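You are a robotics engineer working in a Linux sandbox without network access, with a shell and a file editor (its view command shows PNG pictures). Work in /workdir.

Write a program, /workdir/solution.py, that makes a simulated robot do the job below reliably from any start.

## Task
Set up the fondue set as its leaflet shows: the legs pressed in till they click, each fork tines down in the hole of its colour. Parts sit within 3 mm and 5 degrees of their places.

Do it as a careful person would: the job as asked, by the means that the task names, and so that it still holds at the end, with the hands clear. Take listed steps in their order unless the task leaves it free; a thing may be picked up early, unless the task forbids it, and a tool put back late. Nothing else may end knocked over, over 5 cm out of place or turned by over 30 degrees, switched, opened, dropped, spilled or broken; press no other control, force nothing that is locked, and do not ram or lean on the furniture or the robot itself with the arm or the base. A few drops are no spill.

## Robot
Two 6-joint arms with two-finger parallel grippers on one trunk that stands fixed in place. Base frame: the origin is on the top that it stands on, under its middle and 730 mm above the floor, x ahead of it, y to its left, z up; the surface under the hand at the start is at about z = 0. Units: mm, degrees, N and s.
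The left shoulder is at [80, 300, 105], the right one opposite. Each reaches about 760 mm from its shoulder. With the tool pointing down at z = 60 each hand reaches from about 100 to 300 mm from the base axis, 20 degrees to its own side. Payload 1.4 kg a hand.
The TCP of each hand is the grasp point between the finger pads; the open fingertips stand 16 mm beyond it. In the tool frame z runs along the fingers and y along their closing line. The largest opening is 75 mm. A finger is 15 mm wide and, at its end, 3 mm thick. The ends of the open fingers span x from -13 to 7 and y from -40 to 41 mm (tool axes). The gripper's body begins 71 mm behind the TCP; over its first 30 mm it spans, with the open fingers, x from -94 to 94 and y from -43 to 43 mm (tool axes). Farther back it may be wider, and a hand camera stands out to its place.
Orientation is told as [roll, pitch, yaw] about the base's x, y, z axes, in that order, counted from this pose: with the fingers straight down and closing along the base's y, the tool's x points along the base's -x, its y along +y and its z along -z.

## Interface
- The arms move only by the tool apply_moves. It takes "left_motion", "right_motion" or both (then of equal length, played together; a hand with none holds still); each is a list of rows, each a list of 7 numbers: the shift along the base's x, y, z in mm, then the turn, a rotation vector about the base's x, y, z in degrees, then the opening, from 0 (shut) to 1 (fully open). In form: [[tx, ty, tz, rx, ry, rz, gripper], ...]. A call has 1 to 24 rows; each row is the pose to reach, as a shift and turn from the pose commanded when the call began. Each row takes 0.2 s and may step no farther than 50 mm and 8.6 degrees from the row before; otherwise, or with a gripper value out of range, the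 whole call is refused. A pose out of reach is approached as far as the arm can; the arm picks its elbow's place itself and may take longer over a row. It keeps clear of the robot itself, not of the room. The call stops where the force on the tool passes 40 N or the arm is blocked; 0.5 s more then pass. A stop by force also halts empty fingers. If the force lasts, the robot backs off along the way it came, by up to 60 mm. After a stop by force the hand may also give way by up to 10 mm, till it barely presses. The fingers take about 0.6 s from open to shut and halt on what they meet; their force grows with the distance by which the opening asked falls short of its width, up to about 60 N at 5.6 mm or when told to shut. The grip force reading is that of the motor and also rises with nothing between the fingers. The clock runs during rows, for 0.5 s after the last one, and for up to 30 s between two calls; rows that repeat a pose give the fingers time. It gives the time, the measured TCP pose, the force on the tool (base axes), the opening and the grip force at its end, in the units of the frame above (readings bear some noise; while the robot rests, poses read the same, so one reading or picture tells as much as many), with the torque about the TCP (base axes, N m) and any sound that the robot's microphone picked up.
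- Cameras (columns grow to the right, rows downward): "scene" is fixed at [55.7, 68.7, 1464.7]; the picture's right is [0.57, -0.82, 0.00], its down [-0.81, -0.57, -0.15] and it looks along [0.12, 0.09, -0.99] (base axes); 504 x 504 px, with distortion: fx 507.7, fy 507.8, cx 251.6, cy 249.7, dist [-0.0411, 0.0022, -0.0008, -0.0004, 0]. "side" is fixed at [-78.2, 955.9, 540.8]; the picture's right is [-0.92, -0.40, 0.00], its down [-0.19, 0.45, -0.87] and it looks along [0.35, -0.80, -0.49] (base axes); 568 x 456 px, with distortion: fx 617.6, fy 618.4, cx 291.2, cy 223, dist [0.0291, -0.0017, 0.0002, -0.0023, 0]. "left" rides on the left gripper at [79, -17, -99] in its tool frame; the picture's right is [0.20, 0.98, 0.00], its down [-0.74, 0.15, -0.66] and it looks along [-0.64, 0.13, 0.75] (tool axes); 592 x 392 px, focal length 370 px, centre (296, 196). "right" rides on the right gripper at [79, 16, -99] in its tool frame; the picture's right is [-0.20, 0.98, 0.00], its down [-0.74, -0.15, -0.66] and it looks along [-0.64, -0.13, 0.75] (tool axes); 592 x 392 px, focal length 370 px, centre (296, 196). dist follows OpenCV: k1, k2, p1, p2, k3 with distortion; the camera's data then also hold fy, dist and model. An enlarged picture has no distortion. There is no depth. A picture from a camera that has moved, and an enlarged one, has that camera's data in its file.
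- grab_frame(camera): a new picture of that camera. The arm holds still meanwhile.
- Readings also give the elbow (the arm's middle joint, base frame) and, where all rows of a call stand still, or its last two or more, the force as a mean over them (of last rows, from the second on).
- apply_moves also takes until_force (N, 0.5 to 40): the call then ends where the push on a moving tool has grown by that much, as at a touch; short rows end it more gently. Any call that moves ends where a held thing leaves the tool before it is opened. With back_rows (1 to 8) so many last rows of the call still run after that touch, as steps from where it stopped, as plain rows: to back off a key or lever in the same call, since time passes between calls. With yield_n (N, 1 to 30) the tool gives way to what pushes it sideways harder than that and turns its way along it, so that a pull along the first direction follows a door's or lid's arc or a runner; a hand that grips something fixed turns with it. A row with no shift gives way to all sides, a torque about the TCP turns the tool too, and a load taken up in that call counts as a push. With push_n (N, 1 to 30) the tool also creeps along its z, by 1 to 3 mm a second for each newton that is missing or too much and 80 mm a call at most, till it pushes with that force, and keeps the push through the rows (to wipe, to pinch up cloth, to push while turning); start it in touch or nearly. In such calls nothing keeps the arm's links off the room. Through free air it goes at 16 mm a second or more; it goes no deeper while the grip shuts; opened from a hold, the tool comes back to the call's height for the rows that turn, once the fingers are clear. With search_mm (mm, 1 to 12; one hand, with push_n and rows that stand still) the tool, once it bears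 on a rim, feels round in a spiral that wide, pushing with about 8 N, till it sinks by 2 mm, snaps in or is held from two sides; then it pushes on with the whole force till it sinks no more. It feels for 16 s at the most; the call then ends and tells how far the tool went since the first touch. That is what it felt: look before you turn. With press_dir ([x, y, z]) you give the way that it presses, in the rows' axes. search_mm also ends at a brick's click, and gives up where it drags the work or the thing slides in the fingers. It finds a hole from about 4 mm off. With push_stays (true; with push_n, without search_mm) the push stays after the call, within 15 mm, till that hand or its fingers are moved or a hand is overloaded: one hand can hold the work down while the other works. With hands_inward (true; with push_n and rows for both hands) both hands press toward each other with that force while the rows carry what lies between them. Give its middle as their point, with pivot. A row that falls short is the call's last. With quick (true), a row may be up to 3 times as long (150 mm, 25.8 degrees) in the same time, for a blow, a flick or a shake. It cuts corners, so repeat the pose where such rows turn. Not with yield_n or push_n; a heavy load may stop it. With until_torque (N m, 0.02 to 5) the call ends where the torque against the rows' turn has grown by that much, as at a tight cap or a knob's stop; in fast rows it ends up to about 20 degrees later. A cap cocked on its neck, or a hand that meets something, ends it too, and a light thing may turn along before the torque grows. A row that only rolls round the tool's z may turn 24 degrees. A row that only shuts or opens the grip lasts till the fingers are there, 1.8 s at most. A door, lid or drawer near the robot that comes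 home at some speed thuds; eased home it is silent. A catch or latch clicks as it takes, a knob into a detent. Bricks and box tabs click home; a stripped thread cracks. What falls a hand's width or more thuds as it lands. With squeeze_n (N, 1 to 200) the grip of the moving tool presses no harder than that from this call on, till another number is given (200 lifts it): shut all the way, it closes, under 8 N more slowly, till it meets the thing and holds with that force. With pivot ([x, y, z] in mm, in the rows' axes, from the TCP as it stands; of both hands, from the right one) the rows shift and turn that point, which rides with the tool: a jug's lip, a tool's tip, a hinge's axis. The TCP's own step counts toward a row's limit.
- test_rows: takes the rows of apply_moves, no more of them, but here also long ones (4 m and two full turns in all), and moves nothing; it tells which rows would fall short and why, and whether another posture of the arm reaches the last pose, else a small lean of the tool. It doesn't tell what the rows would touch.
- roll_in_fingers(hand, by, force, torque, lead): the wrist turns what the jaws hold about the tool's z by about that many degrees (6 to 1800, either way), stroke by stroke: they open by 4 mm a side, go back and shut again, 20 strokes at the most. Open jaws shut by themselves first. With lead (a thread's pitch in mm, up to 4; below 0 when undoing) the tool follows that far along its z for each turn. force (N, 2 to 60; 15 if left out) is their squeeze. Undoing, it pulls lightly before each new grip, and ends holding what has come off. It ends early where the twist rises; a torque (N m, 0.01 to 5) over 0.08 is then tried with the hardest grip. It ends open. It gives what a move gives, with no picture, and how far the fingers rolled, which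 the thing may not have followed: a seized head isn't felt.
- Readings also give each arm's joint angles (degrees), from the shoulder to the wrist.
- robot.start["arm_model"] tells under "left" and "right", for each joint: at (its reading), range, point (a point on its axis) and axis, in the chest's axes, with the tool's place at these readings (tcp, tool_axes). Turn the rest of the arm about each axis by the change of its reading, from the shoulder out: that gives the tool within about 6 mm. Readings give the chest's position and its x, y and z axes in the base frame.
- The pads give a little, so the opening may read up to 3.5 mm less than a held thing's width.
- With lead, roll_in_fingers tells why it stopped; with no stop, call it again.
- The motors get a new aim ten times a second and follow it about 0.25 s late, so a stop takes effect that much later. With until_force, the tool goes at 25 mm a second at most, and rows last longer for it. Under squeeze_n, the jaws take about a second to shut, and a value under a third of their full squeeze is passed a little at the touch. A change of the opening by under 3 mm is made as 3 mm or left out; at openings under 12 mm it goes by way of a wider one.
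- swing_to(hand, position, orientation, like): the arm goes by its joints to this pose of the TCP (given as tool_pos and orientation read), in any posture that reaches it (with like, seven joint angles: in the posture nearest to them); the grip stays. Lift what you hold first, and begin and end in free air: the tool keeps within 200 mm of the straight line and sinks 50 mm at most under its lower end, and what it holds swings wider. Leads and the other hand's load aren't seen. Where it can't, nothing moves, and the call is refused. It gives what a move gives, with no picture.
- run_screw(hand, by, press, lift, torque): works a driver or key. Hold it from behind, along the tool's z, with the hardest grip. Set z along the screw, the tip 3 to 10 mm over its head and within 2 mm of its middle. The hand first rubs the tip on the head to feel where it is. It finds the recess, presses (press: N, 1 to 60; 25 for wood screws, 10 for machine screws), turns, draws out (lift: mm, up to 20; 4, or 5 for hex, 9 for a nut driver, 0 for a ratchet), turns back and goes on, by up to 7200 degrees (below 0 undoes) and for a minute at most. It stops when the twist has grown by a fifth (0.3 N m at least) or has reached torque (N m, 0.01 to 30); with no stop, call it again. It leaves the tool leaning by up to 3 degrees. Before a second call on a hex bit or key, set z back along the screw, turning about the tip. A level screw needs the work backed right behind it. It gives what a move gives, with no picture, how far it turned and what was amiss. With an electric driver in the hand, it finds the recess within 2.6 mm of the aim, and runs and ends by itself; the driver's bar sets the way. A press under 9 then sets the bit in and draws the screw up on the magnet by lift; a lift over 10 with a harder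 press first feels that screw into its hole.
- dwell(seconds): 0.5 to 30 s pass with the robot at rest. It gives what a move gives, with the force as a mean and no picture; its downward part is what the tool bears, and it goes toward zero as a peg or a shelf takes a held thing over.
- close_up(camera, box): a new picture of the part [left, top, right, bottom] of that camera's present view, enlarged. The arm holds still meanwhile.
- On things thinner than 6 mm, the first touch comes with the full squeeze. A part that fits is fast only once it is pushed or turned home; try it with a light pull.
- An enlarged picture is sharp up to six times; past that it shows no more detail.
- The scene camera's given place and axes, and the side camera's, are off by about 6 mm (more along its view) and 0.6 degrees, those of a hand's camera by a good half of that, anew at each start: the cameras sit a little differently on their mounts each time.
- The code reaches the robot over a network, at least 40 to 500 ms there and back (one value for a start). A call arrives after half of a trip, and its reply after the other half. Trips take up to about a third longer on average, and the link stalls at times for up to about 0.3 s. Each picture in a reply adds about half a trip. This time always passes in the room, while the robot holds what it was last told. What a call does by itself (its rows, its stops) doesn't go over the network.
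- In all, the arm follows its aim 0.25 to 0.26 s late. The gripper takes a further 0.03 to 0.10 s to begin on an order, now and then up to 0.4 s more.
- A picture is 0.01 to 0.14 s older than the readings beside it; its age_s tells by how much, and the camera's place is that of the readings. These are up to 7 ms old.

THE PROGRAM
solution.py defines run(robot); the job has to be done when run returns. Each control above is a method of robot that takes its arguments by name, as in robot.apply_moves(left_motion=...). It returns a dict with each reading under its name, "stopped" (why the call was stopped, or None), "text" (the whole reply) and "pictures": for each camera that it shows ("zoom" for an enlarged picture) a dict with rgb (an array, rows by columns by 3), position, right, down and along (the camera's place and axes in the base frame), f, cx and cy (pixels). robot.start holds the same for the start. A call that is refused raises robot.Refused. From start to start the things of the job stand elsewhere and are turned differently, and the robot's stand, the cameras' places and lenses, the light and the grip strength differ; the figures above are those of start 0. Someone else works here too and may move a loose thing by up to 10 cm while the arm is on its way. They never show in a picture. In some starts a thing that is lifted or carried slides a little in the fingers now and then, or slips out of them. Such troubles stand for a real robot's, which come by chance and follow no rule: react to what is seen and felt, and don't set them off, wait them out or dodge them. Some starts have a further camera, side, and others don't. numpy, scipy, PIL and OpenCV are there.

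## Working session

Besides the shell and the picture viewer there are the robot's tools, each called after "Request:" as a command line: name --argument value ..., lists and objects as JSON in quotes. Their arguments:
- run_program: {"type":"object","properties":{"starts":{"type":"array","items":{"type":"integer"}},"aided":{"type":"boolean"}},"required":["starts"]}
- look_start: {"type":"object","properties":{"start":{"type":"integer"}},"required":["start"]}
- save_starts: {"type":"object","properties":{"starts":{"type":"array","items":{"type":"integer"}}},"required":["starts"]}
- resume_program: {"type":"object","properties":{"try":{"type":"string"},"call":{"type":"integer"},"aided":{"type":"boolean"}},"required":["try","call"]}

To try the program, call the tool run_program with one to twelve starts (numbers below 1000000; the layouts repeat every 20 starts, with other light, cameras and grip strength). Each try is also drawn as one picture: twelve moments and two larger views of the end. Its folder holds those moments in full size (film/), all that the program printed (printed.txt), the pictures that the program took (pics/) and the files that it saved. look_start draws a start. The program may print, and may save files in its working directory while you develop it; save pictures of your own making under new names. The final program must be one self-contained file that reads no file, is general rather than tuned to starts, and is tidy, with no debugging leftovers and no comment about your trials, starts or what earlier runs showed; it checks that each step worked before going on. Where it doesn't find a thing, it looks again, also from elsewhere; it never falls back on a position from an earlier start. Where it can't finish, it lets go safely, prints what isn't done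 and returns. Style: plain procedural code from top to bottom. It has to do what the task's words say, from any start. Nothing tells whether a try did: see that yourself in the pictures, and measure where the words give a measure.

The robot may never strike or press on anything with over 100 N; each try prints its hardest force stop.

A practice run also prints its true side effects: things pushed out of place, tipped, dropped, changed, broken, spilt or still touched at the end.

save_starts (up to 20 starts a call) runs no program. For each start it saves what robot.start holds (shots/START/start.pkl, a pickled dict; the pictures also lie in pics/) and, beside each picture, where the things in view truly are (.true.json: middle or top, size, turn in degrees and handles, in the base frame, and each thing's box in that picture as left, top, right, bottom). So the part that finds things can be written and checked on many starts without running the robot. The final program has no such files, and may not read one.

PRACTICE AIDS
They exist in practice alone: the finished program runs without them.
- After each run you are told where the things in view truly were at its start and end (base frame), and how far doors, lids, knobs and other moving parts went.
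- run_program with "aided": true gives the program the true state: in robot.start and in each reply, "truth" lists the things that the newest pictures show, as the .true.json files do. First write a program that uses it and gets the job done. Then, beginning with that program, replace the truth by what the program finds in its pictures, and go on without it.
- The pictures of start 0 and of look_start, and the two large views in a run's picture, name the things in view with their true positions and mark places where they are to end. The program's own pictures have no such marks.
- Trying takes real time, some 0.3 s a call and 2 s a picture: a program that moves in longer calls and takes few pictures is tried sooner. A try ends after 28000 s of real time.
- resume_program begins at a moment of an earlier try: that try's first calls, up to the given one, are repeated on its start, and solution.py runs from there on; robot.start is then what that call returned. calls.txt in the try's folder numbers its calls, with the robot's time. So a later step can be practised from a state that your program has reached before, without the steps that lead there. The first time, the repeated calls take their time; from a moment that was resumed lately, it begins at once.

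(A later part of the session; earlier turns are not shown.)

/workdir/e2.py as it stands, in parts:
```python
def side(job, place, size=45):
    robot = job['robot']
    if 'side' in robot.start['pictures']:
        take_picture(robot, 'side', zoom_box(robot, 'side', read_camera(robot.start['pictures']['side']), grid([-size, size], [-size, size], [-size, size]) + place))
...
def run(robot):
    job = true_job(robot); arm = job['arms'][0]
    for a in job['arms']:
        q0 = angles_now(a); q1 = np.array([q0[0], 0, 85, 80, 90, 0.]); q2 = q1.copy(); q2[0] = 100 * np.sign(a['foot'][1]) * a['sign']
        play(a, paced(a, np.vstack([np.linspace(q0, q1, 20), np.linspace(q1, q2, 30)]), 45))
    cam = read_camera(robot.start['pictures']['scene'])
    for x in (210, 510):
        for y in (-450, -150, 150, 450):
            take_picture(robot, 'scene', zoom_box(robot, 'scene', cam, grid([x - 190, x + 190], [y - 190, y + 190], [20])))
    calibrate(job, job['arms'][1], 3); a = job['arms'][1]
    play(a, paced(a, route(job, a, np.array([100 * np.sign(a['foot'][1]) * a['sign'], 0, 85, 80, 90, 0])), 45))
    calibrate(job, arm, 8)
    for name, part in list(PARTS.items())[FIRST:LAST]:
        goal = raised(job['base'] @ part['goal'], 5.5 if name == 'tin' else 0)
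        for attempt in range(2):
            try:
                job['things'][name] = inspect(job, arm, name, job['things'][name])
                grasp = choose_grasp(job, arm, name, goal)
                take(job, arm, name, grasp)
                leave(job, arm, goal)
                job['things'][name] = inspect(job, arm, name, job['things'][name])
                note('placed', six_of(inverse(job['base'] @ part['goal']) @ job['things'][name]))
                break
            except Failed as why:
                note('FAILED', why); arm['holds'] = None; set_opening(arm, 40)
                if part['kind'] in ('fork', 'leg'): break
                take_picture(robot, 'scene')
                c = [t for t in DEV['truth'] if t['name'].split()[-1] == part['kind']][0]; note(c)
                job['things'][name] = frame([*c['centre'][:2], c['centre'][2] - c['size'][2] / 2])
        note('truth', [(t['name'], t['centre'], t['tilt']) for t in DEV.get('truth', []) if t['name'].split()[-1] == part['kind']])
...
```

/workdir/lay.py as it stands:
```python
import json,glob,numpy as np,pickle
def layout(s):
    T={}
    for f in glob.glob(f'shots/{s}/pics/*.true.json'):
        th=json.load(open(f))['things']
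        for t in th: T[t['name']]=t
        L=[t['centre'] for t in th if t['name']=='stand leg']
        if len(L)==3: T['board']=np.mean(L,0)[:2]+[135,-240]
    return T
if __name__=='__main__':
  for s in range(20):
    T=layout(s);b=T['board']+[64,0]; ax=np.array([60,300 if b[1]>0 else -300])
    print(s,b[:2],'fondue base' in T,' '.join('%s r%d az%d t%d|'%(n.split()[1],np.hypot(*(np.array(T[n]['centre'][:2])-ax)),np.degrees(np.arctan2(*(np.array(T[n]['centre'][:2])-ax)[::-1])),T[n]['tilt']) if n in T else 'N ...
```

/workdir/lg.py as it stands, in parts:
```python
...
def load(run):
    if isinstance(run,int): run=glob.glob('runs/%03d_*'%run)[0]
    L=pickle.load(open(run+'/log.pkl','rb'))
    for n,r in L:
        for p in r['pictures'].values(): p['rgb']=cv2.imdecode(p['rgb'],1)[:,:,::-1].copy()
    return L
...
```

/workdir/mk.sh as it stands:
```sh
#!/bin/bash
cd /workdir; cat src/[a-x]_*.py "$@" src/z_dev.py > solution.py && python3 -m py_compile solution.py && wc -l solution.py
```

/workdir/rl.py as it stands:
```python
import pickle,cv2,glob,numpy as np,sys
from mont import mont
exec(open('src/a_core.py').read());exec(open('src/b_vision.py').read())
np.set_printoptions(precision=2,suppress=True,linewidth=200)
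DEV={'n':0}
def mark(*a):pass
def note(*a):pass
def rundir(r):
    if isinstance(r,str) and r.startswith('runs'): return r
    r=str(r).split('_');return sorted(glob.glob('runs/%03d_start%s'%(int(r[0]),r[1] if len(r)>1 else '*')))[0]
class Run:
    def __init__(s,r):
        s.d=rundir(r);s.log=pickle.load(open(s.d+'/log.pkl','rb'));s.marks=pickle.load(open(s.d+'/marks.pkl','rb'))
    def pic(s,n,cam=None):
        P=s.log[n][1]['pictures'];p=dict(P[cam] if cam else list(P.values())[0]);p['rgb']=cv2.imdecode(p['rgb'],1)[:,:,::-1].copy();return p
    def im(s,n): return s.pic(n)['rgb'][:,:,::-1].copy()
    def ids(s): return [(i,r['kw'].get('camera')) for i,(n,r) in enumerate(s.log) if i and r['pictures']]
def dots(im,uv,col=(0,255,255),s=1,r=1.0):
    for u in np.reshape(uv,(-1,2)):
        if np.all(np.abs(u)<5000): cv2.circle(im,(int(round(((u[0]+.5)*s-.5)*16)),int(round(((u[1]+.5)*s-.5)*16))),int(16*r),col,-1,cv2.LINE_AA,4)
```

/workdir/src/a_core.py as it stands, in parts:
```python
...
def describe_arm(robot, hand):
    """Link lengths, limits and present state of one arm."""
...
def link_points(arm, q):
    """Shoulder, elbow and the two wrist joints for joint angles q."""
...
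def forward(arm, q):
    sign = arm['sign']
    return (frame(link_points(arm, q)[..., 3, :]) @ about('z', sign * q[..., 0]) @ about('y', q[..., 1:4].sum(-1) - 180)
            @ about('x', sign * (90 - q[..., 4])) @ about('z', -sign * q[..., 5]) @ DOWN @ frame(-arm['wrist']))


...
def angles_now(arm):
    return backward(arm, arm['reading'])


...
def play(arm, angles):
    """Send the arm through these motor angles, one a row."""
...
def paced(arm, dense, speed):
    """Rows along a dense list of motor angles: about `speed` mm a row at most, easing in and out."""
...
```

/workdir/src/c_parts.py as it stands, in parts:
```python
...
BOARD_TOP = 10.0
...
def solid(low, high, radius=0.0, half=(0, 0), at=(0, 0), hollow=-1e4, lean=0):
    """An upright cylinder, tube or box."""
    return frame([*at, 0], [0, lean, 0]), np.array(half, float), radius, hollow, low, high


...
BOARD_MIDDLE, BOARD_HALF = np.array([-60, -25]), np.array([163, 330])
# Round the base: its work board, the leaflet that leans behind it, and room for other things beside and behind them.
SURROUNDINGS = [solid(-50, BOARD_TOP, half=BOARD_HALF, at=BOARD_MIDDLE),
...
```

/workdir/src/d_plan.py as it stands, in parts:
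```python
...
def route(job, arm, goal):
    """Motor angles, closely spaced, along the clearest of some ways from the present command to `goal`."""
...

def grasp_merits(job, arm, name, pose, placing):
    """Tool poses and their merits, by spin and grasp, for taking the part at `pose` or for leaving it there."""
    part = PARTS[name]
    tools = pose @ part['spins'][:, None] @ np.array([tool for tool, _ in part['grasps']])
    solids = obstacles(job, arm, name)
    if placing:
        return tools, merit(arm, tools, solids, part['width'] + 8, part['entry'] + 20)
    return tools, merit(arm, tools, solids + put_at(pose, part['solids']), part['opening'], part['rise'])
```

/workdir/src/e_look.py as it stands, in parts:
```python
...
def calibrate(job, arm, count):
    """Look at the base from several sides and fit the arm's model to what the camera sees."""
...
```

View /workdir/v/a.png

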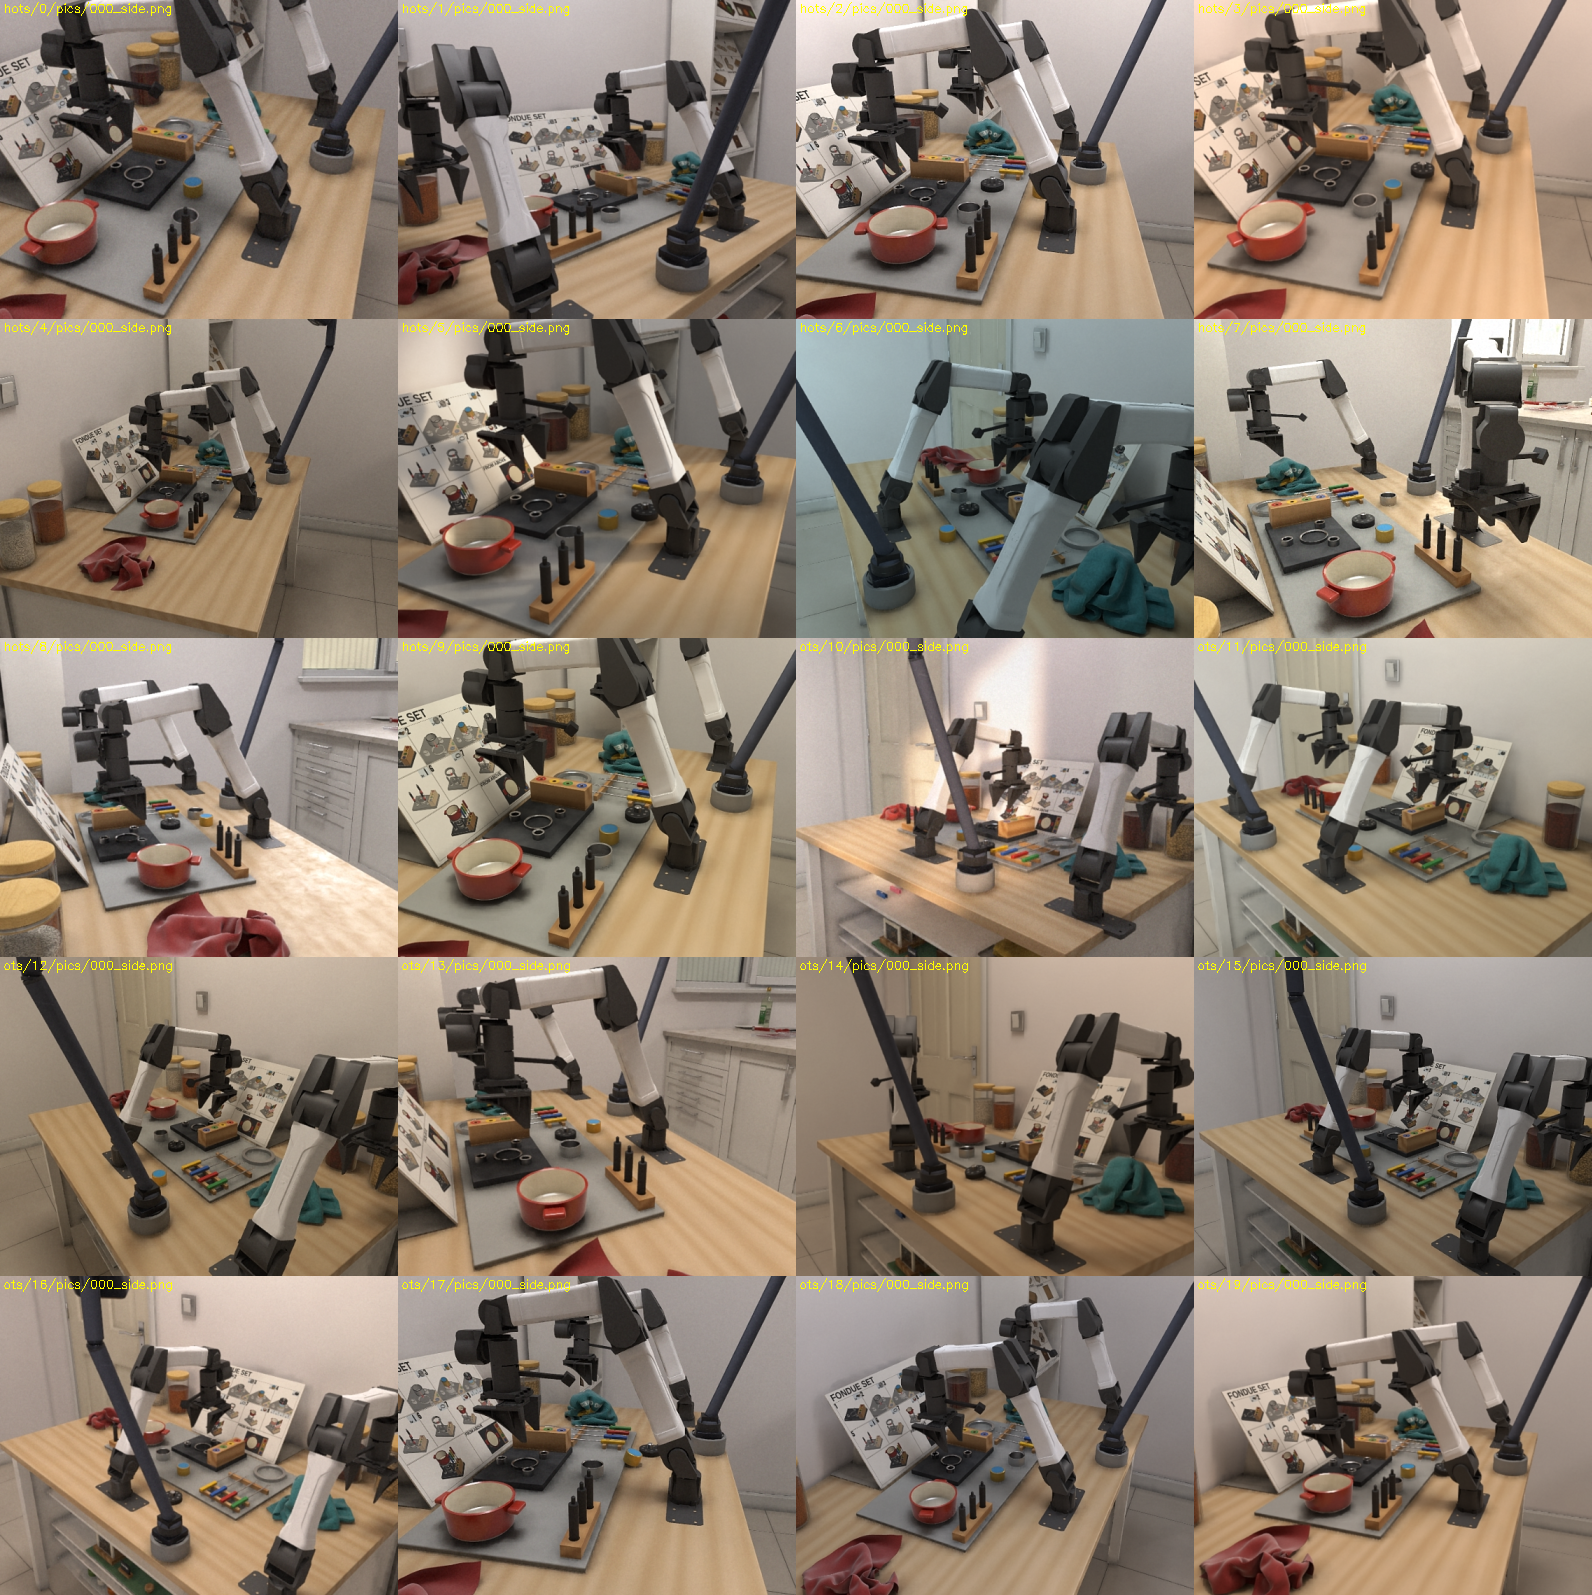

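View /workdir/v/b.png

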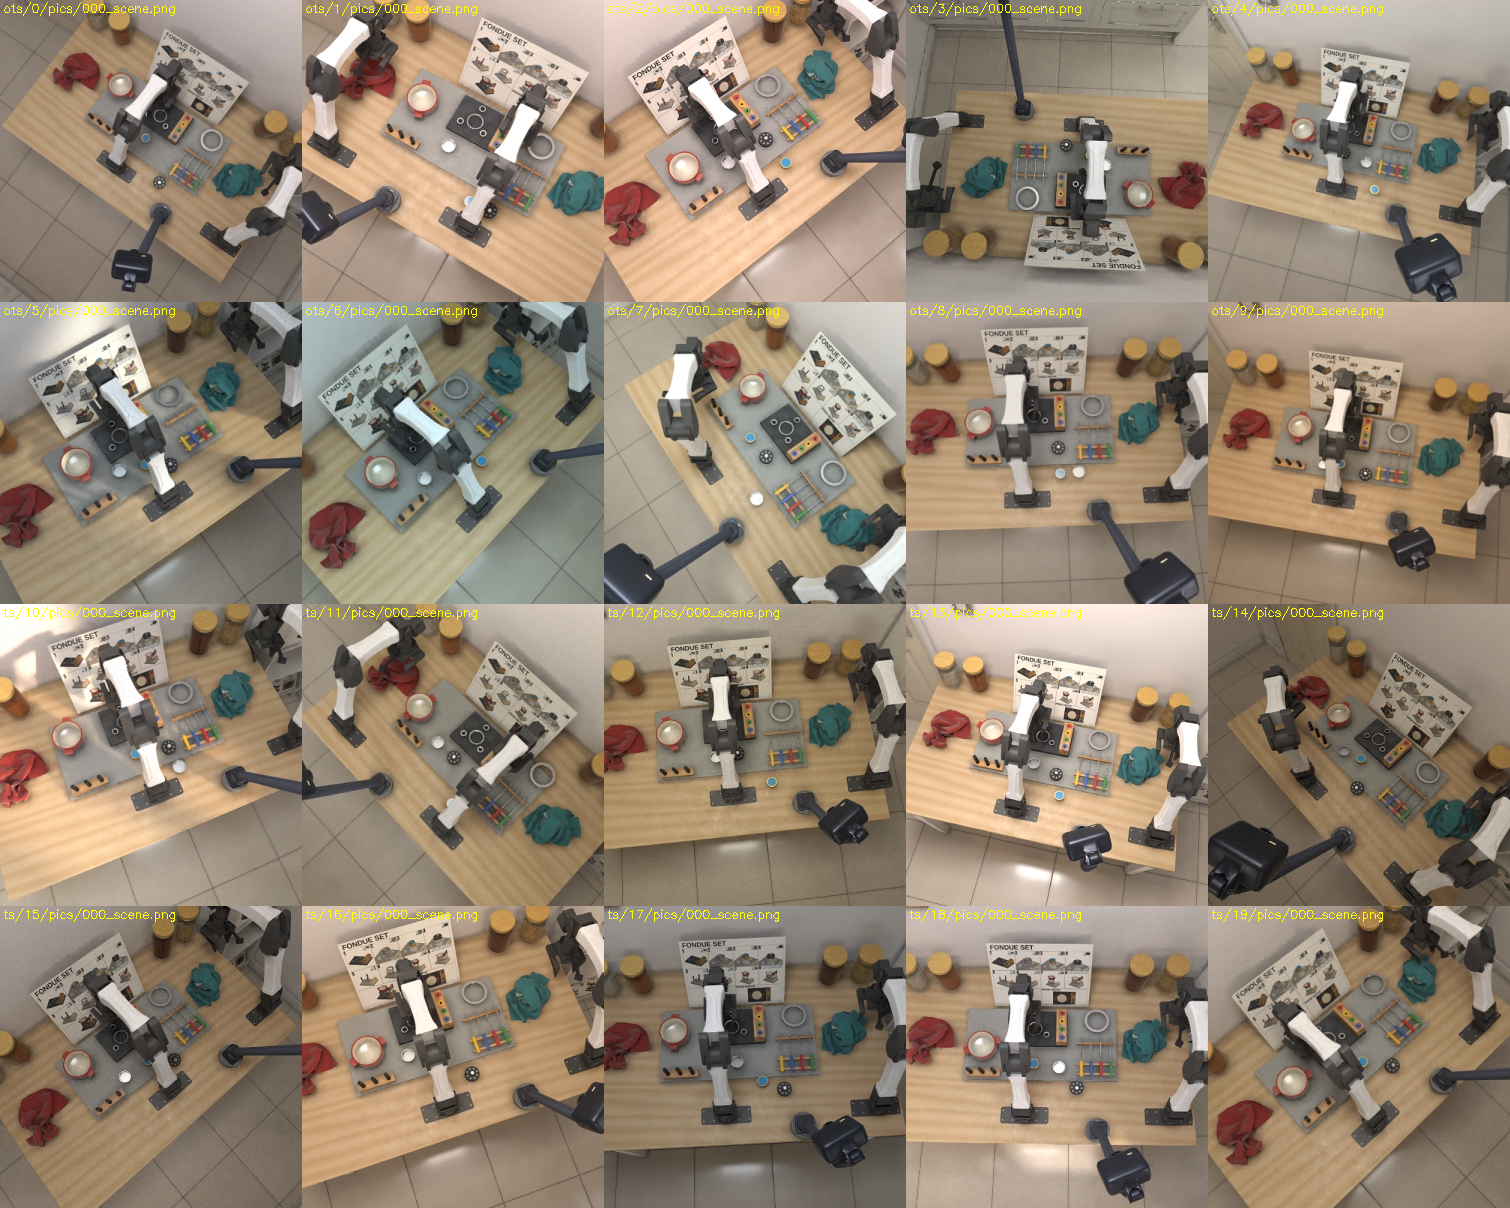

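```bash
cd /workdir; cat t2.py | head -40; python3 - <<'E'
import pickle,numpy as np
exec(open('src/a_core.py').read())
np.set_printoptions(precision=1,suppress=True,linewidth=200)
class R: start=pickle.load(open('shots/3/start.pkl','rb'))
a=describe_arm(R,'right');print(a['limits'],a['links'],a['crank'],a['shoulder'],a['foot'],a['wrist'])
for q in ([0,0,85,80,90,0],[0,-30,105,90,90,0],[0,-40,120,85,90,0],[0,-45,125,80,90,0],[0,-35,115,85,90,0],[0,-20,110,85,90,0]):
    q=np.array(q,float);print(q,link_points(a,q)[:,[0,2]].ravel(),forward(a,q)[:3,3],forward(a,q)[:3,2])
for s in range(20):
    st=pickle.load(open(f'shots/{s}/start.pkl','rb'));p=st['pictures']['scene'];print(s,p['position'],round(p['f']),p['rgb'].shape[:2],end=' ; ')
E
```

```text
import sys,time,pickle
for f in ('a_core','b_vision','c_parts','d_plan'): exec(open(f'src/{f}.py').read())
from lay import layout
np.set_printoptions(precision=2,suppress=True,linewidth=200)
def note(*a):pass
class Rb:pass
def true_job(s):
    r=Rb();r.start=pickle.load(open(f'shots/{s}/start.pkl','rb'));T=layout(s);b=T['board']
    arms=[describe_arm(r,h) for h in (('left','right') if b[1]>0 else ('right','left'))]
    for a in arms: a['command']=a['reading']=forward(a,np.array([100*np.sign(a['foot'][1]),0,85,80,90,0.]))
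    base=frame([b[0]+60,b[1]+22,0]);th={}
    for k,n in dict(cup='burner cup',tin='fuel tin',lid='burner lid',ring='pot ring',pot='fondue pot').items():
        t=T[n];th[k]=frame([*t['centre'][:2],t['foot_top_z'][0]],[0,0,t['yaw']+90])
    for k in range(3): th[f'leg {k+1}']=frame([b[0]-135,b[1]+190+50*k,12])
    for k,c in enumerate(('yellow','blue','red','green')): th[c+' fork']=frame([b[0]-59+89,b[1]-175-42*k,27],[0,-90,0])
    return dict(robot=r,arms=arms,base=base,board=base,things=th,stands=[solid(0,32,half=(16,70),at=(b[0]-135,b[1]+240))])
if __name__=='__main__':
  for s in map(int,sys.argv[1:]):
    job=true_job(s);arm=job['arms'][0];out=[];t0=time.time()
    for n,p in PARTS.items():
        goal=job['base']@p['goal']
        _,A=grasp_merits(job,arm,n,job['things'][n],False);_,B=grasp_merits(job,arm,n,goal,True)
        a,b=A.max(0),B.max(0);c=np.array([c for _,c in p['grasps']]);v=np.where(np.minimum(a,b)>0,np.minimum(a,b)+0.3*(a+b)-c,-9);g=v.argmax()
        out.append('%s %s'%(n[:5],'g%d %.1f/%.1f'%(g,a[g],b[g]) if v[g]>-9 else '**(%.1f/%.1f)'%(a.max(),b.max())))
        job['things'][n]=goal
    print(s,'%.0fs'%(time.time()-t0),'|'.join(out))
[[-148.  173.]
 [ -88.  118.]
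 [   2.  175.]
 [ -88.   88.]
 [   2.  178.]
 [-118.  118.]] (np.float64(264.0079733644422), np.float64(252.24046067195485), np.float64(74.02663762666805)) -13.781908317606856 (np.float64(20.000249998437518), np.float64(105.1)) [  60.  -300.1    0. ] [ -43.9    0.  -166.3]
[ 0.  0. 85. 80. 90.  0.] [ 80.  105.1  80.  369.1 318.8 450.3 338.  378.8] [ 338.6 -300.1  206.8] [ 0.3  0.  -1. ]
[  0. -30. 105.  90.  90.   0.] [ 80.  105.1 -52.  333.7 169.1 455.2 188.2 383.7] [ 188.9 -300.1  211.6] [ 0.3  0.  -1. ]
[  0. -40. 120.  85.  90.   0.] [ 80.  105.1 -89.7 307.3 141.1 409.1 160.3 337.6] [ 160.9 -300.1  165.5] [ 0.3  0.  -1. ]
[  0. -45. 125.  80.  90.   0.] [  80.   105.1 -106.7  291.8  124.1  393.5  149.5  323.9] [ 165.1 -300.1  152.6] [ 0.3  0.  -0.9]
[  0. -35. 115.  85.  90.   0.] [ 80.  105.1 -71.4 321.4 159.4 423.1 178.6 351.6] [ 179.2 -300.1  179.5] [ 0.3  0.  -1. ]
[  0. -20. 110.  85.  90.   0.] [ 80.  105.1 -10.3 353.2 234.7 413.3 241.1 339.5] [ 211.9 -300.1  170. ] [ 0.1  0.  -1. ]
0 [  55.7   68.7 1464.7] 508 (504, 504) ; 1 [ -40.5 -285.5 1428.7] 626 (504, 504) ; 2 [-114.2  484.1 1395.6] 606 (504, 504) ; 3 [ 406.7  188.1 1134.8] 394 (504, 504) ; 4 [ -93.7  144.7 1098.8] 375 (504, 504) ; 5 [-153.1  513.9 1412.2] 620 (504, 504) ; 6 [ -41.4  549.3 1385.3] 605 (504, 504) ; 7 [  92.9  -30.3 1076.9] 430 (504, 504) ; 8 [  -4.2  185.3 1090. ] 423 (504, 504) ; 9 [-165.5  137.  1461.6] 526 (504, 504) ; 10 [ -86.3  387.9 1082.9] 463 (504, 504) ; 11 [  50.5 -367.3 1472.8] 587 (504, 504) ; 12 [-162.1  235.7 1446.9] 567 (504, 504) ; 13 [-240.5   71.2 1367.2] 525 (504, 504) ; 14 [  -5.1  -99.5 1030.2] 397 (504, 504) ; 15 [   6.1  452.1 1087.7] 418 (504, 504) ; 16 [-131.1  348.1 1428. ] 613 (504, 504) ; 17 [-188.7  191.6 1401.7] 586 (504, 504) ; 18 [ -69.7  155.1 1436.2] 567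 (504, 504) ; 19 [ -54.7  466.5 1371.6] 594 (504, 504) ; 
```

```bash
cd /workdir; python3 - <<'E'
import re
s=open('src/c_parts.py').read()
old=s[s.index("# Round the base:"):]
new='''# Round the base: its work board, the leaflet that leans behind it, room for other things beside and behind them,
# and the unknown beyond the table.
SURROUNDINGS = [solid(-50, BOARD_TOP, half=BOARD_HALF, at=BOARD_MIDDLE),
                solid(-20, 345, half=(40, 235), at=(165, -35), lean=36), solid(0, 190, half=(150, 900), at=(320, 0)),
                solid(0, 115, half=(250, 200), at=(0, 565)), solid(0, 115, half=(250, 200), at=(0, -600)),
                solid(0, 2000, half=(500, 500), at=(440, -1240)), solid(0, 2000, half=(500, 2000), at=(830, 0))]
'''
open('src/c_parts.py','w').write(s.replace(old,new))
s=open('src/d_plan.py').read()
s=s.replace('''def grasp_merits(''','''def folded(arm, swing):
    """Motor angles of the arm drawn in, and swung by so many degrees to its own side."""
    return np.array([swing * np.sign(arm['foot'][1]) * arm['sign'], -15, 97, 84, 90, 0])


def park(job, arm, swing):
    play(arm, paced(arm, route(job, arm, folded(arm, swing)), 45))


def grasp_merits(''')
open('src/d_plan.py','w').write(s)
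s=open('e2.py').read()
a=s.index("        q0 = angles_now(a)");b=s.index("    cam = read_camera")
s=s[:a]+'''        play(a, paced(a, np.vstack([np.linspace(angles_now(a), folded(a, 0), 20), np.linspace(folded(a, 0), folded(a, 100), 30)]), 45))
'''+s[b:]
s=s.replace('''    calibrate(job, job['arms'][1], 3); a = job['arms'][1]
    play(a, paced(a, route(job, a, np.array([100 * np.sign(a['foot'][1]) * a['sign'], 0, 85, 80, 90, 0])), 45))
''','''    a = job['arms'][1]; park(job, a, 0); calibrate(job, a, 3); park(job, a, 0); park(job, arm, 0)
''')
open('e2.py','w').write(s)
E
./mk.sh e2.py
```

```text
1116 solution.py
```

Request:
run_program --starts '[3]' --aided true

```text
start 3: the program ran to its end; ended at 247 s after 126 calls; force stops 0; side effects: none; picture: runs/011_start3/film.png
truly, at the start (base frame, mm): burner cup middle [257.0, 403.0, 24.0], turned -167.0 degrees; fuel tin middle [215.0, 329.0, 25.0], turned -170.0 degrees; burner lid middle [168.0, 215.0, 25.0], turned 83.0 degrees; pot ring middle [425.0, 45.0, 16.0], turned -90.0 degrees; fondue pot middle [384.0, 548.0, 41.0], turned -127.0 degrees; fondue fork middle [261.0, 31.0, 27.0], turned -90.0 degrees; fondue fork middle [261.0, 115.0, 27.0], turned -90.0 degrees; fondue fork middle [261.0, -11.0, 27.0], turned -90.0 degrees; fondue fork middle [261.0, 73.0, 27.0], turned -90.0 degrees; stand leg middle [185.0, 580.0, 60.0], turned -90.0 degrees; stand leg middle [185.0, 530.0, 60.0], turned -90.0 degrees; stand leg middle [185.0, 480.0, 60.0], turned -90.0 degrees; fondue base middle [384.0, 290.0, 45.0], turned -90.0 degrees; grey work board middle [320.0, 290.0, 16.0], turned -90.0 degrees; teal t-shirt middle [338.0, -161.0, 32.0], its own corners (two of the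 hem, then the upper outer ends) [[259.0, -165.0, 1.0], [331.0, -157.0, 1.0], [387.0, -259.0, 1.0], [283.0, -84.0, 1.0]], the middle of its top edge [422.0, -183.0, 5.0], 20% lying open; fondue set leaflet middle [595.0, 290.0, 133.0], turned -90.0 degrees
truly, at the end (base frame, mm): burner cup middle [257.0, 403.0, 24.0], turned -167.0 degrees; fuel tin middle [215.0, 329.0, 25.0], turned -170.0 degrees; burner lid middle [168.0, 215.0, 25.0], turned 83.0 degrees; pot ring middle [425.0, 45.0, 16.0], turned -90.0 degrees; fondue pot middle [384.0, 548.0, 41.0], turned -127.0 degrees; fondue fork middle [437.0, 197.0, 121.0], turned 90.0 degrees; fondue fork middle [435.0, 295.0, 61.0], turned -99.0 degrees; fondue fork middle [261.0, -11.0, 27.0], turned -90.0 degrees; fondue fork middle [261.0, 73.0, 27.0], turned -90.0 degrees; stand leg middle [185.0, 580.0, 60.0], turned -90.0 degrees; stand leg middle [185.0, 530.0, 60.0], turned -90.0 degrees; stand leg middle [185.0, 480.0, 60.0], turned -90.0 degrees; fondue base middle [384.0, 290.0, 45.0], turned -90.0 degrees; grey work board middle [320.0, 290.0, 16.0], turned -90.0 degrees; fondue set leaflet middle [595.0, 290.0, 133.0], turned -90.0 degrees; teal t-shirt middle [338.0, -161.0, 32.0], its own corners (two of the hem, then the upper outer ends) [[259.0, -165.0, 1.0], [331.0, -157.0, 1.0], [387.0, -259.0, 1.0], [283.0, -84.0, 1.0]], the middle of its top edge [422.0, -183.0, 5.0], 20% lying open
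```

```bash
cd /workdir; cat runs/011_start3/notes.txt | grep -v route | cut -c1-200 | sed 's/  */ /g' | awk 'NR>8' | grep -v "^\[[0-9]\] " | head -150
```

```text
[17] calibrate right [45. 27. 84. 22. 54. 93.] 1.00 [ 1.28 1. 1.16 0.04 -0.03 -0.25]
[18] play right 12 37.70 at [271.21 248.33 102.68] lag [-0.32 0.93 2.75] F [1.2, 0.0, 1.2] w 75.00 0.00 
[19] calibrate right [ 77. 32. 103. -18. 129. 113.] 0.91 [-0.94 -3.23 1.98 -0.15 0.13 -0.23]
[19] fit [-0.23 0.03 0.39 1.47 -1.36 0.11 7.54 -4.23 -5.29 -0.43 -0.54 -0. -2.41 -0.89 -2.83 0.07 -0.03 0.04] [0.3 0.17 0.06 0.05 0.13 0.28]
[20] play right 23 43.90 at [ 261.66 -300.32 202.31] lag [ 1.87 -0.78 -2.06] F [0.2, 1.4, 2.2] w 75.00 0.00 
[21] play left 19 48.40 at [262.3 300. 209.6] lag [ 0.84 0.03 -0.2 ] F [1.0, -0.4, 1.8] w 75.00 0.10 
[22] play left 4 50.00 at [324.4 272.4 158.8] lag [-0.58 0.82 1.19] F [-0.6, -0.4, 0.7] w 75.00 0.10 
[23] calibrate left [ 6. 1. 95. 76. 90. 2.] 0.99 [ 2.24 1.68 5.24 1.15 -0.24 -3.7 ]
[24] play left 19 56.50 at [257.26 301.53 179.27] lag [ 0.25 -0.62 -1.63] F [1.1, 2.1, 1.3] w 75.00 0.10 
[25] calibrate left [-51. -29. 134. 69. 35. 37.] 1.00 [-4.38 2.24 -2.05 1.2 0.21 0.25]
[26] play left 24 63.80 at [281.08 307.65 94.42] lag [-0.86 -0.04 -0.47] F [-1.4, 0.0, -0.8] w 75.00 0.00 
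[27] play left 14 67.20 at [282.47 266.76 126.48] lag [ 0.1 -0.05 0.76] F [-0.1, -3.1, 0.6] w 75.00 0.10 
[28] calibrate left [ 54. -25. 144. 46. 145. -54.] 0.95 [ 1.03 -0.02 1.16 -0.16 -0.19 0.34]
[29] play left 8 70.40 at [290.97 323.83 121.85] lag [ 0.01 1.66 -0.52] F [0.6, 1.0, 1.6] w 75.00 0.10 
[30] calibrate left [ 9. -64. 157. 34. 95. -106.] 0.95 [ 0.05 0.2 -2. 0.07 0.54 -0.2 ]
[31] play left 10 74.00 at [336.31 260.19 163.9 ] lag [-0.98 -2.87 -0.91] F [-2.3, 2.7, -2.5] w 75.00 0.10 
[32] calibrate left [ 33. 0. 104. 74. 120. -62.] 1.00 [ 1.43 -0.21 0.22 -0.08 -0.26 -0.09]
[33] play left 24 80.10 at [268.84 252.33 117.1 ] lag [1.58 1.35 1.31] F [1.6, -1.1, 2.0] w 75.00 0.00 
[34] play left 14 83.60 at [291.91 246.39 134.72] lag [0.72 1.83 0.82] F [0.5, -0.2, 1.6] w 75.00 0.00 
[35] calibrate left [ 3. -60. 154. 34. 90. 100.] 1.00 [-0.87 -1.47 -1.8 -0.33 0.55 -0.34]
[36] play left 10 87.00 at [343.63 296.29 115.63] lag [ 0.13 -0.16 0.38] F [-2.2, -1.5, -0.9] w 75.00 0.00 
[37] calibrate left [-23. -3. 120. 52. 57. 42.] 0.99 [ 0.29 0.89 0.07 0.26 -0.36 0.04]
[38] play left 9 90.20 at [362.09 258.99 123.57] lag [ 0.22 -1.03 -0.17] F [3.1, -0.7, 1.4] w 75.00 0.00 
[39] calibrate left [ -0. -9. 116. 57. 89. 97.] 0.99 [ 0.3 -0.95 0.09 -0.32 -0.29 -0.03]
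[39] fit [-0.2 0.4 0.66 -0.17 -0.96 3.72 1.76 4.5 1.28 0.2 -0.81 0. -2.5 -2.48 5.36 -0.14 0.05 0.08] [0.37 1.06 1.31 1.12 1.31 0.48]
[40] play left 17 95.20 at [178.59 18.99 135.46] lag [-1.8 -0.41 1.51] F [2.9, -5.2, 1.9] w 75.00 0.00 
[42] play left 18 99.70 at [192.45 73.96 127.72] lag [ 1.13 0.59 -0.81] F [1.5, -3.2, 1.6] w 75.00 0.00 
[43] part red fork 0.47 0.47 [-0.64 -0.77 0.56 0.36 1.09 -0.5 ] [349.33 29.01 24.9 ]
[43] grasp red fork [1, 0] 0.69 0.93
[44] play left 21 105.40 at [202.34 30.3 93.34] lag [ 0.98 0.03 -1.24] F [0.2, -1.4, 0.7] w 28.10 0.10 
[45] part red fork 0.63 0.48 [ 0.68 -2.42 0. -0.01 0.01 0.15] [350.01 26.95 24.88]
[46] play left 6 107.70 at [202.29 28.03 65.45] lag [0.26 0.23 0.85] F [1.2, 0.1, 1.8] w 28.10 0.10 
[47] part red fork 0.67 0.52 [ 0.27 0.76 -0.01 -0. 0.01 0.17] [350.28 28.12 24.84]
[48] play left 6 110.00 at [201.48 28.5 34.9 ] lag [-0.86 -0.06 0.33] F [1.6, -1.8, 0.1] w 28.10 0.10 
[50] play left 2 111.50 at [201.68 28.6 34.91] lag [-0.66 0.04 0.33] F [0.3, 0.0, 0.0] w 12.20 60.20 
[51] play left 7 113.60 at [201.85 28.46 78.2 ] lag [-0.5 -0.14 -1.39] F [0.5, -0.5, -2.1] w 12.20 59.90 
[52] held red fork 0.40 [-0.61 0.22 -0.62 -0.26 0.14 0.29] or 0.87 0.44 [ 0.14 0.13 -2.51 -0.16 0.57 0.09]
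[53] play left 24 119.70 at [371.97 129.46 257.84] lag [-0.43 1.63 -0.57] F [0.9, -1.8, 1.5] w 12.20 59.60 
[54] play left 10 122.40 at [424.11 197.84 248.77] lag [-3.01 0.07 -0.15] F [3.8, -2.6, 2.6] w 12.20 60.20 
[55] held red fork 0.40 [ 0.01 -0.05 0.01 0.06 -0. -0.01] or 0.82 0.40 [-0.04 -0.04 0.05 0.14 0.25 -0.01]
[56] play right 20 127.70 at [369.24 144.03 136.79] lag [ 0.33 -2.04 0.09] F [0.4, -0.9, 2.2] w 75.00 0.10 
[57] base 0.99 [-3.33 1.31 -0.9 0.03 0.2 0.3 ]
[58] play right 24 133.60 at [413.81 77.5 169. ] lag [-0.34 1.97 -1.06] F [1.9, 1.9, 1.2] w 75.00 0.00 
[59] play right 13 136.80 at [423.81 62.3 241.36] lag [-0.86 0.76 -0.65] F [-3.7, -2.1, -4.2] w 75.00 0.00 
[60] base 0.90 [-1.52 -6.09 -6.01 -0.36 0.3 0.31]
[60] watched red fork 0.65 0.47 [-2.2 0.32 0.01 0.4 0.66 -0. ] [-3.81 1.3 0.05]
[60] off [ 7.32 -2.36 69.34 -0.8 -1.3 0.14]
[61] play left 5 139.10 at [430.49 198.22 233.92] lag [0.46 1.16 0.98] F [-0.9, -0.6, 1.2] w 12.20 59.90 
[62] base 0.92 [-1.58 -5.94 -5.91 -0.35 0.29 0.3 ]
[62] watched red fork 0.49 0.37 [ 0.11 0.01 0. 0. -0.05 -0. ] [0.24 0.02 0. ]
[62] off [-1.52 -0.94 54. -0.05 0.12 0.24]
[63] play left 2 140.70 at [429.85 196.85 231.22] lag [ 0.01 -0.23 -1.72] F [1.3, -0.2, 1.3] w 12.20 60.30 
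[64] base 0.92 [-1.53 -6.11 -5.85 -0.36 0.32 0.31]
[64] watched red fork 0.47 0.44 [ 0.43 0.04 0. 0.02 -0.26 0. ] [1.07 0.09 0. ]
[64] off [-2.1 0.94 51.31 0.15 0.45 -0.12]
[65] play left 2 142.20 at [430.16 196.13 233.61] lag [ 0.94 -0.88 0.65] F [0.0, 0.8, -2.2] w 12.20 60.10 
[66] base 0.92 [-1.48 -5.9 -5.96 -0.34 0.29 0.29]
[66] watched red fork 0.46 0.38 [ 0.16 0.01 0. 0.01 -0.13 -0. ] [0.47 0.04 0. ]
[66] off [-2.91 1.53 53.7 0.09 0.59 -0.13]
[67] play left 2 143.80 at [429.55 197.43 233.22] lag [0.6 0.44 0.23] F [-0.2, -1.0, 0.7] w 12.20 59.90 
[68] base 0.93 [-1.59 -5.91 -5.87 -0.34 0.31 0.31]
[68] watched red fork 0.46 0.27 [-0.26 -0.02 0. -0.01 0.16 0. ] [-0.67 -0.05 0. ]
[68] off [-0.1 0.02 53.24 0. -0.17 -0.23]
[70] play left 4 146.20 at [429.43 197.85 221.7 ] lag [ 0.07 0.83 -0.25] F [-0.6, -0.3, 0.9] w 12.20 60.10 
[70] down 42 [ 0.55 -1.01 41.71 -0.19 -0.35 -0.06]
[71] play left 12 149.20 at [428.88 196.92 179.53] lag [-0.46 -0.08 1.58] F [0.9, -0.2, 3.0] w 12.20 60.00 
[71] down -2 [ 0.64 -0.06 -0.44 -0.07 -0.06 -0.25]
[72] play left 2 150.30 at [430.39 197.23 178.94] lag [1.03 0.25 3.98] F [-2.8, 0.7, 5.7] w 12.20 59.90 
[72] down -5 [-2.17 -0.34 -0.97 -0.05 0.44 -0.16]
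[74] play left 2 151.60 at [430.5 197.22 179.73] lag [ 0.1 -0. 0.8] F [0.4, -0.3, -0.6] w 12.20 59.80 
[75] play left 2 152.90 at [430.4 196.23 179.52] lag [ 0. -1. 0.6] F [-0.5, 1.7, 0.4] w 23.20 0.00 
[76] play left 6 154.80 at [393.15 197.2 196.7 ] lag [ 1.07 -0.55 0.54] F [1.7, 0.6, -1.6] w 23.20 0.00 
[77] play left 15 158.50 at [372.98 185.68 263.42] lag [-0.91 1.42 0.83] F [-4.9, 0.4, -4.7] w 23.20 0.10 
[79] play left 24 164.20 at [385.44 242.74 258.74] lag [-0.47 -1.59 -2.01] F [1.5, -0.3, 2.1] w 23.20 0.10 
[80] play left 4 165.80 at [397.19 239.78 265.89] lag [ 0.14 -1.24 -0.36] F [-1.7, 1.4, -2.3] w 23.20 0.10 
[81] part red fork 0.45 0.54 [ 0.16 -1.98 -1.01 0.2 1.49 -0.08] [435.82 195.28 30.86]
[81] placed [ 1.82 -2.72 -1.14 1.18 0.06 179.82]
[81] truth [('fondue fork', [436.0, 197.0, 121.0], 0), ('fondue fork', [261.0, 115.0, 27.0], 90), ('fondue fork', [261.0, -11.0, 27.0], 90), ('fondue fork', [261.0, 73.0, 27.0], 90)]
[82] play left 12 169.60 at [232.65 138.99 134.61] lag [0.67 1.04 0.67] F [1.3, 0.3, 1.7] w 23.20 0.00 
[84] play left 17 173.90 at [177.43 148.07 128.3 ] lag [-0.42 -0.27 -0.23] F [1.2, -2.1, 1.6] w 23.20 0.00 
[85] part yellow fork 0.42 0.42 [-0.58 -2.78 1.26 -0.14 0.11 1.17] [349.39 115.08 27.97]
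[85] grasp yellow fork [1, 0] 0.68 0.91
[86] play left 24 180.30 at [201.46 113.8 96.07] lag [-0.69 -0.29 0.39] F [-0.9, -2.2, 0.6] w 28.10 0.10 
[87] play left 1 181.20 at [200.14 111.74 95.34] lag [-1.17 -0.34 0.22] F [0.0, -2.8, 2.0] w 28.10 0.00 
[88] part yellow fork 0.71 0.35 [ 0.84 0.25 0. -0. 0. 0.01] [350.22 115.35 27.97]
[89] play left 6 183.60 at [202.57 112.62 65.2 ] lag [0.42 0.3 0.03] F [-0.4, 0.6, 1.7] w 28.10 0.10 
[90] part yellow fork 0.72 0.37 [ 0.73 0.63 0.02 0. -0. -0.1 ] [350.95 115.73 27.99]
[91] play left 6 185.90 at [202.4 112.62 35.37] lag [-0.49 -0.36 0.19] F [0.4, -0.5, 0.6] w 28.10 0.00 
[93] play left 2 187.40 at [202.4 112.52 35.47] lag [-0.49 -0.46 0.29] F [-0.8, -0.8, -0.1] w 12.20 60.30 
[94] play left 7 189.50 at [202.53 112.7 78.94] lag [-0.38 -0.31 -1.25] F [0.4, -0.2, -2.6] w 12.20 60.20 
[95] held yellow fork 0.44 [-0.68 0.26 -0.43 -0.24 -0.18 0.02] or 0.85 0.44 [-0.22 0.21 -1.32 -0.35 -1.5 0.02]
[96] play left 24 195.50 at [254.94 177.37 201.62] lag [-2.01 -1. -0.26] F [0.8, -1.1, 2.2] w 12.20 60.30 
[97] play left 15 199.20 at [390.48 198.87 248.84] lag [-0.47 1.13 0.02] F [-1.4, -0.2, 0.5] w 12.20 59.80 
[98] held yellow fork 0.40 [-0.03 -0.04 0.09 0.04 -0.06 -0.04] or 0.72 0.52 [-1.56 -0.2 4.3 0.3 -2.37 -0.27]
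[99] play right 7 201.80 at [412.5 115.97 137.13] lag [-0.88 -0.41 0. ] F [1.4, 2.0, 1.7] w 75.00 0.00 
[100] base 0.93 [-0.48 -3.23 -5.73 -0.13 0.19 0.36]
[101] play right 24 207.80 at [345.96 115.06 93.82] lag [ 0.65 0. -0.99] F [4.6, 3.7, -1.0] w 75.00 0.00 
[102] play right 15 211.60 at [340.22 142.18 139.67] lag [ 1.48 -1.07 -1.78] F [0.1, 1.0, 2.1] w 75.00 0.00 
[103] base 0.96 [-1.5 0.73 -0.86 -0.03 0.07 0.08]
[103] watched yellow fork 0.72 0.64 [-4.8 -0.78 0.02 0.76 2.87 0. ] [-11.81 1.07 -0.07]
[103] off [ 1.26 -0.73 69.1 -0.28 -0.76 0.23]
[104] play left 5 214.00 at [394.22 197.49 231.63] lag [-0.01 -0.46 -1.24] F [2.3, -2.6, 2.9] w 12.20 60.30 
[105] base 0.95 [-1.36 0.68 -0.61 0.02 0.06 0.05]
[105] watched yellow fork 0.76 0.36 [-0.01 0.03 0. -0.03 -0.01 0. ] [ 0.02 -0.05 -0. ]
[105] off [-2.37 1.1 51.67 -0.02 -0.07 -0.27]
[106] play left 2 215.60 at [393.92 196.98 232.03] lag [-0.31 -0.96 -0.84] F [0.0, -0.3, -0.7] w 12.20 60.40 
[107] base 0.93 [-1.28 0.74 -0.63 0.04 0.03 0.03]
[107] watched yellow fork 0.77 0.20 [-0.05 0.1 0. 0.09 0.04 -0. ] [-0.15 0.32 0. ]
[107] off [-1.94 1.28 52.07 -0.11 -0.11 -0.27]
[108] play left 2 217.10 at [394.75 197.87 233.53] lag [0.41 0.11 0.67] F [-0.3, 1.3, 0.1] w 12.20 60.30 
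[109] base 0.94 [-1.41 0.68 -0.57 0.03 0.07 0.06]
[109] watched yellow fork 0.73 0.32 [-0.07 0.16 0. 0.13 0.06 0. ] [-0.21 0.47 0. ]
[109] off [-3.49 -0.5 53.61 -0.38 0.16 0.08]
[110] play left 2 218.70 at [394.65 198.16 233.55] lag [0.19 0.67 0.68] F [-0.3, -0.4, -1.6] w 12.20 59.90 
[111] base 0.92 [-1.52 0.66 -0.49 0.04 0.1 0.09]
[111] watched yellow fork 0.74 0.32 [ 0.1 -0.21 0. -0.22 -0.1 -0. ] [ 0.34 -0.75 0. ]
[111] off [-3.37 0.64 53.6 0.11 0.12 0.16]
[112] play left 2 220.30 at [394.04 197.87 232.84] lag [-0.23 -0.01 -0.04] F [1.6, -1.6, 1.2] w 12.20 59.80 
[113] base 0.91 [-1.62 0.8 -0.32 0.15 0.12 0.12]
[113] watched yellow fork 0.75 0.32 [-0.04 0.08 -0. 0.06 0.03 -0. ] [-0.1 0.22 -0. ]
[113] off [-2.34 0.81 52.91 0.09 -0.01 0.08]
[114] play left 2 221.90 at [394.04 197.87 232.74] lag [-0.29 0.11 -0.14] F [1.4, -0.6, 0.5] w 12.20 59.60 
[116] play left 4 223.60 at [396.04 196.95 226.86] lag [ 1.69 -0.76 4.95] F [1.4, -0.9, 5.2] w 12.20 60.20 
[116] down 42 [-6.78 2.79 47.06 0.53 1.04 0.14]
[117] play left 12 226.70 at [411.7 196.81 218.53] lag [17.08 -0.53 40.45] F [-4.9, 3.0, 15.0] w 12.20 60.00 
[117] down -2 [-42.97 6.35 41.58 2.14 9.22 1.49]
[119] play left 10 229.60 at [415.05 196.74 225.78] lag [ 3.3 -0. 7.2] F [-0.1, 0.4, 3.2] w 12.20 59.90 
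[120] play left 2 230.90 at [413.52 196.57 222.14] lag [ 1.8 -0.2 3.6] F [0.1, 0.0, 1.6] w 23.20 0.00 
[121] play left 6 232.70 at [371.76 196.21 231.14] lag [ 0.55 -0.46 1.38] F [2.7, -0.5, 1.0] w 23.20 0.00 
[122] play left 22 237.90 at [357.6 184.5 306.37] lag [-1.83 1.17 -0.71] F [1.1, 0.2, 3.3] w 23.20 0.10 
[124] play left 24 243.70 at [344.46 245.66 281.46] lag [ 0.78 -1.36 -0.34] F [0.3, 0.3, 1.3] w 23.20 0.20 
[125] play left 12 246.80 at [378.13 242.69 306.88] lag [ 1.48 -1.27 -0.39] F [-2.0, 1.4, -4.0] w 23.20 0.10 
[126] part yellow fork 0.11 0.18 [ 5.1 0.06 3.78 -1.47 1.5 -0.76] [462.76 185.54 87.67]
[126] placed [ 64.76 -12.46 55.67 18.75 -7.49 -177.47]
[126] truth [('fondue fork', [437.0, 197.0, 121.0], 1), ('fondue fork', [435.0, 295.0, 61.0], 107), ('fondue fork', [261.0, -11.0, 27.0], 90), ('fondue fork', [261.0, 73.0, 27.0], 90)]
```

```bash
cd /workdir; python3 show.py 11 3 0.9 41 43 47 52 57 60 68 100 103 113 115 118
```

```text
[41, 43, 47, 52, 57, 60, 68, 100, 103, 113, 115, 118]
```

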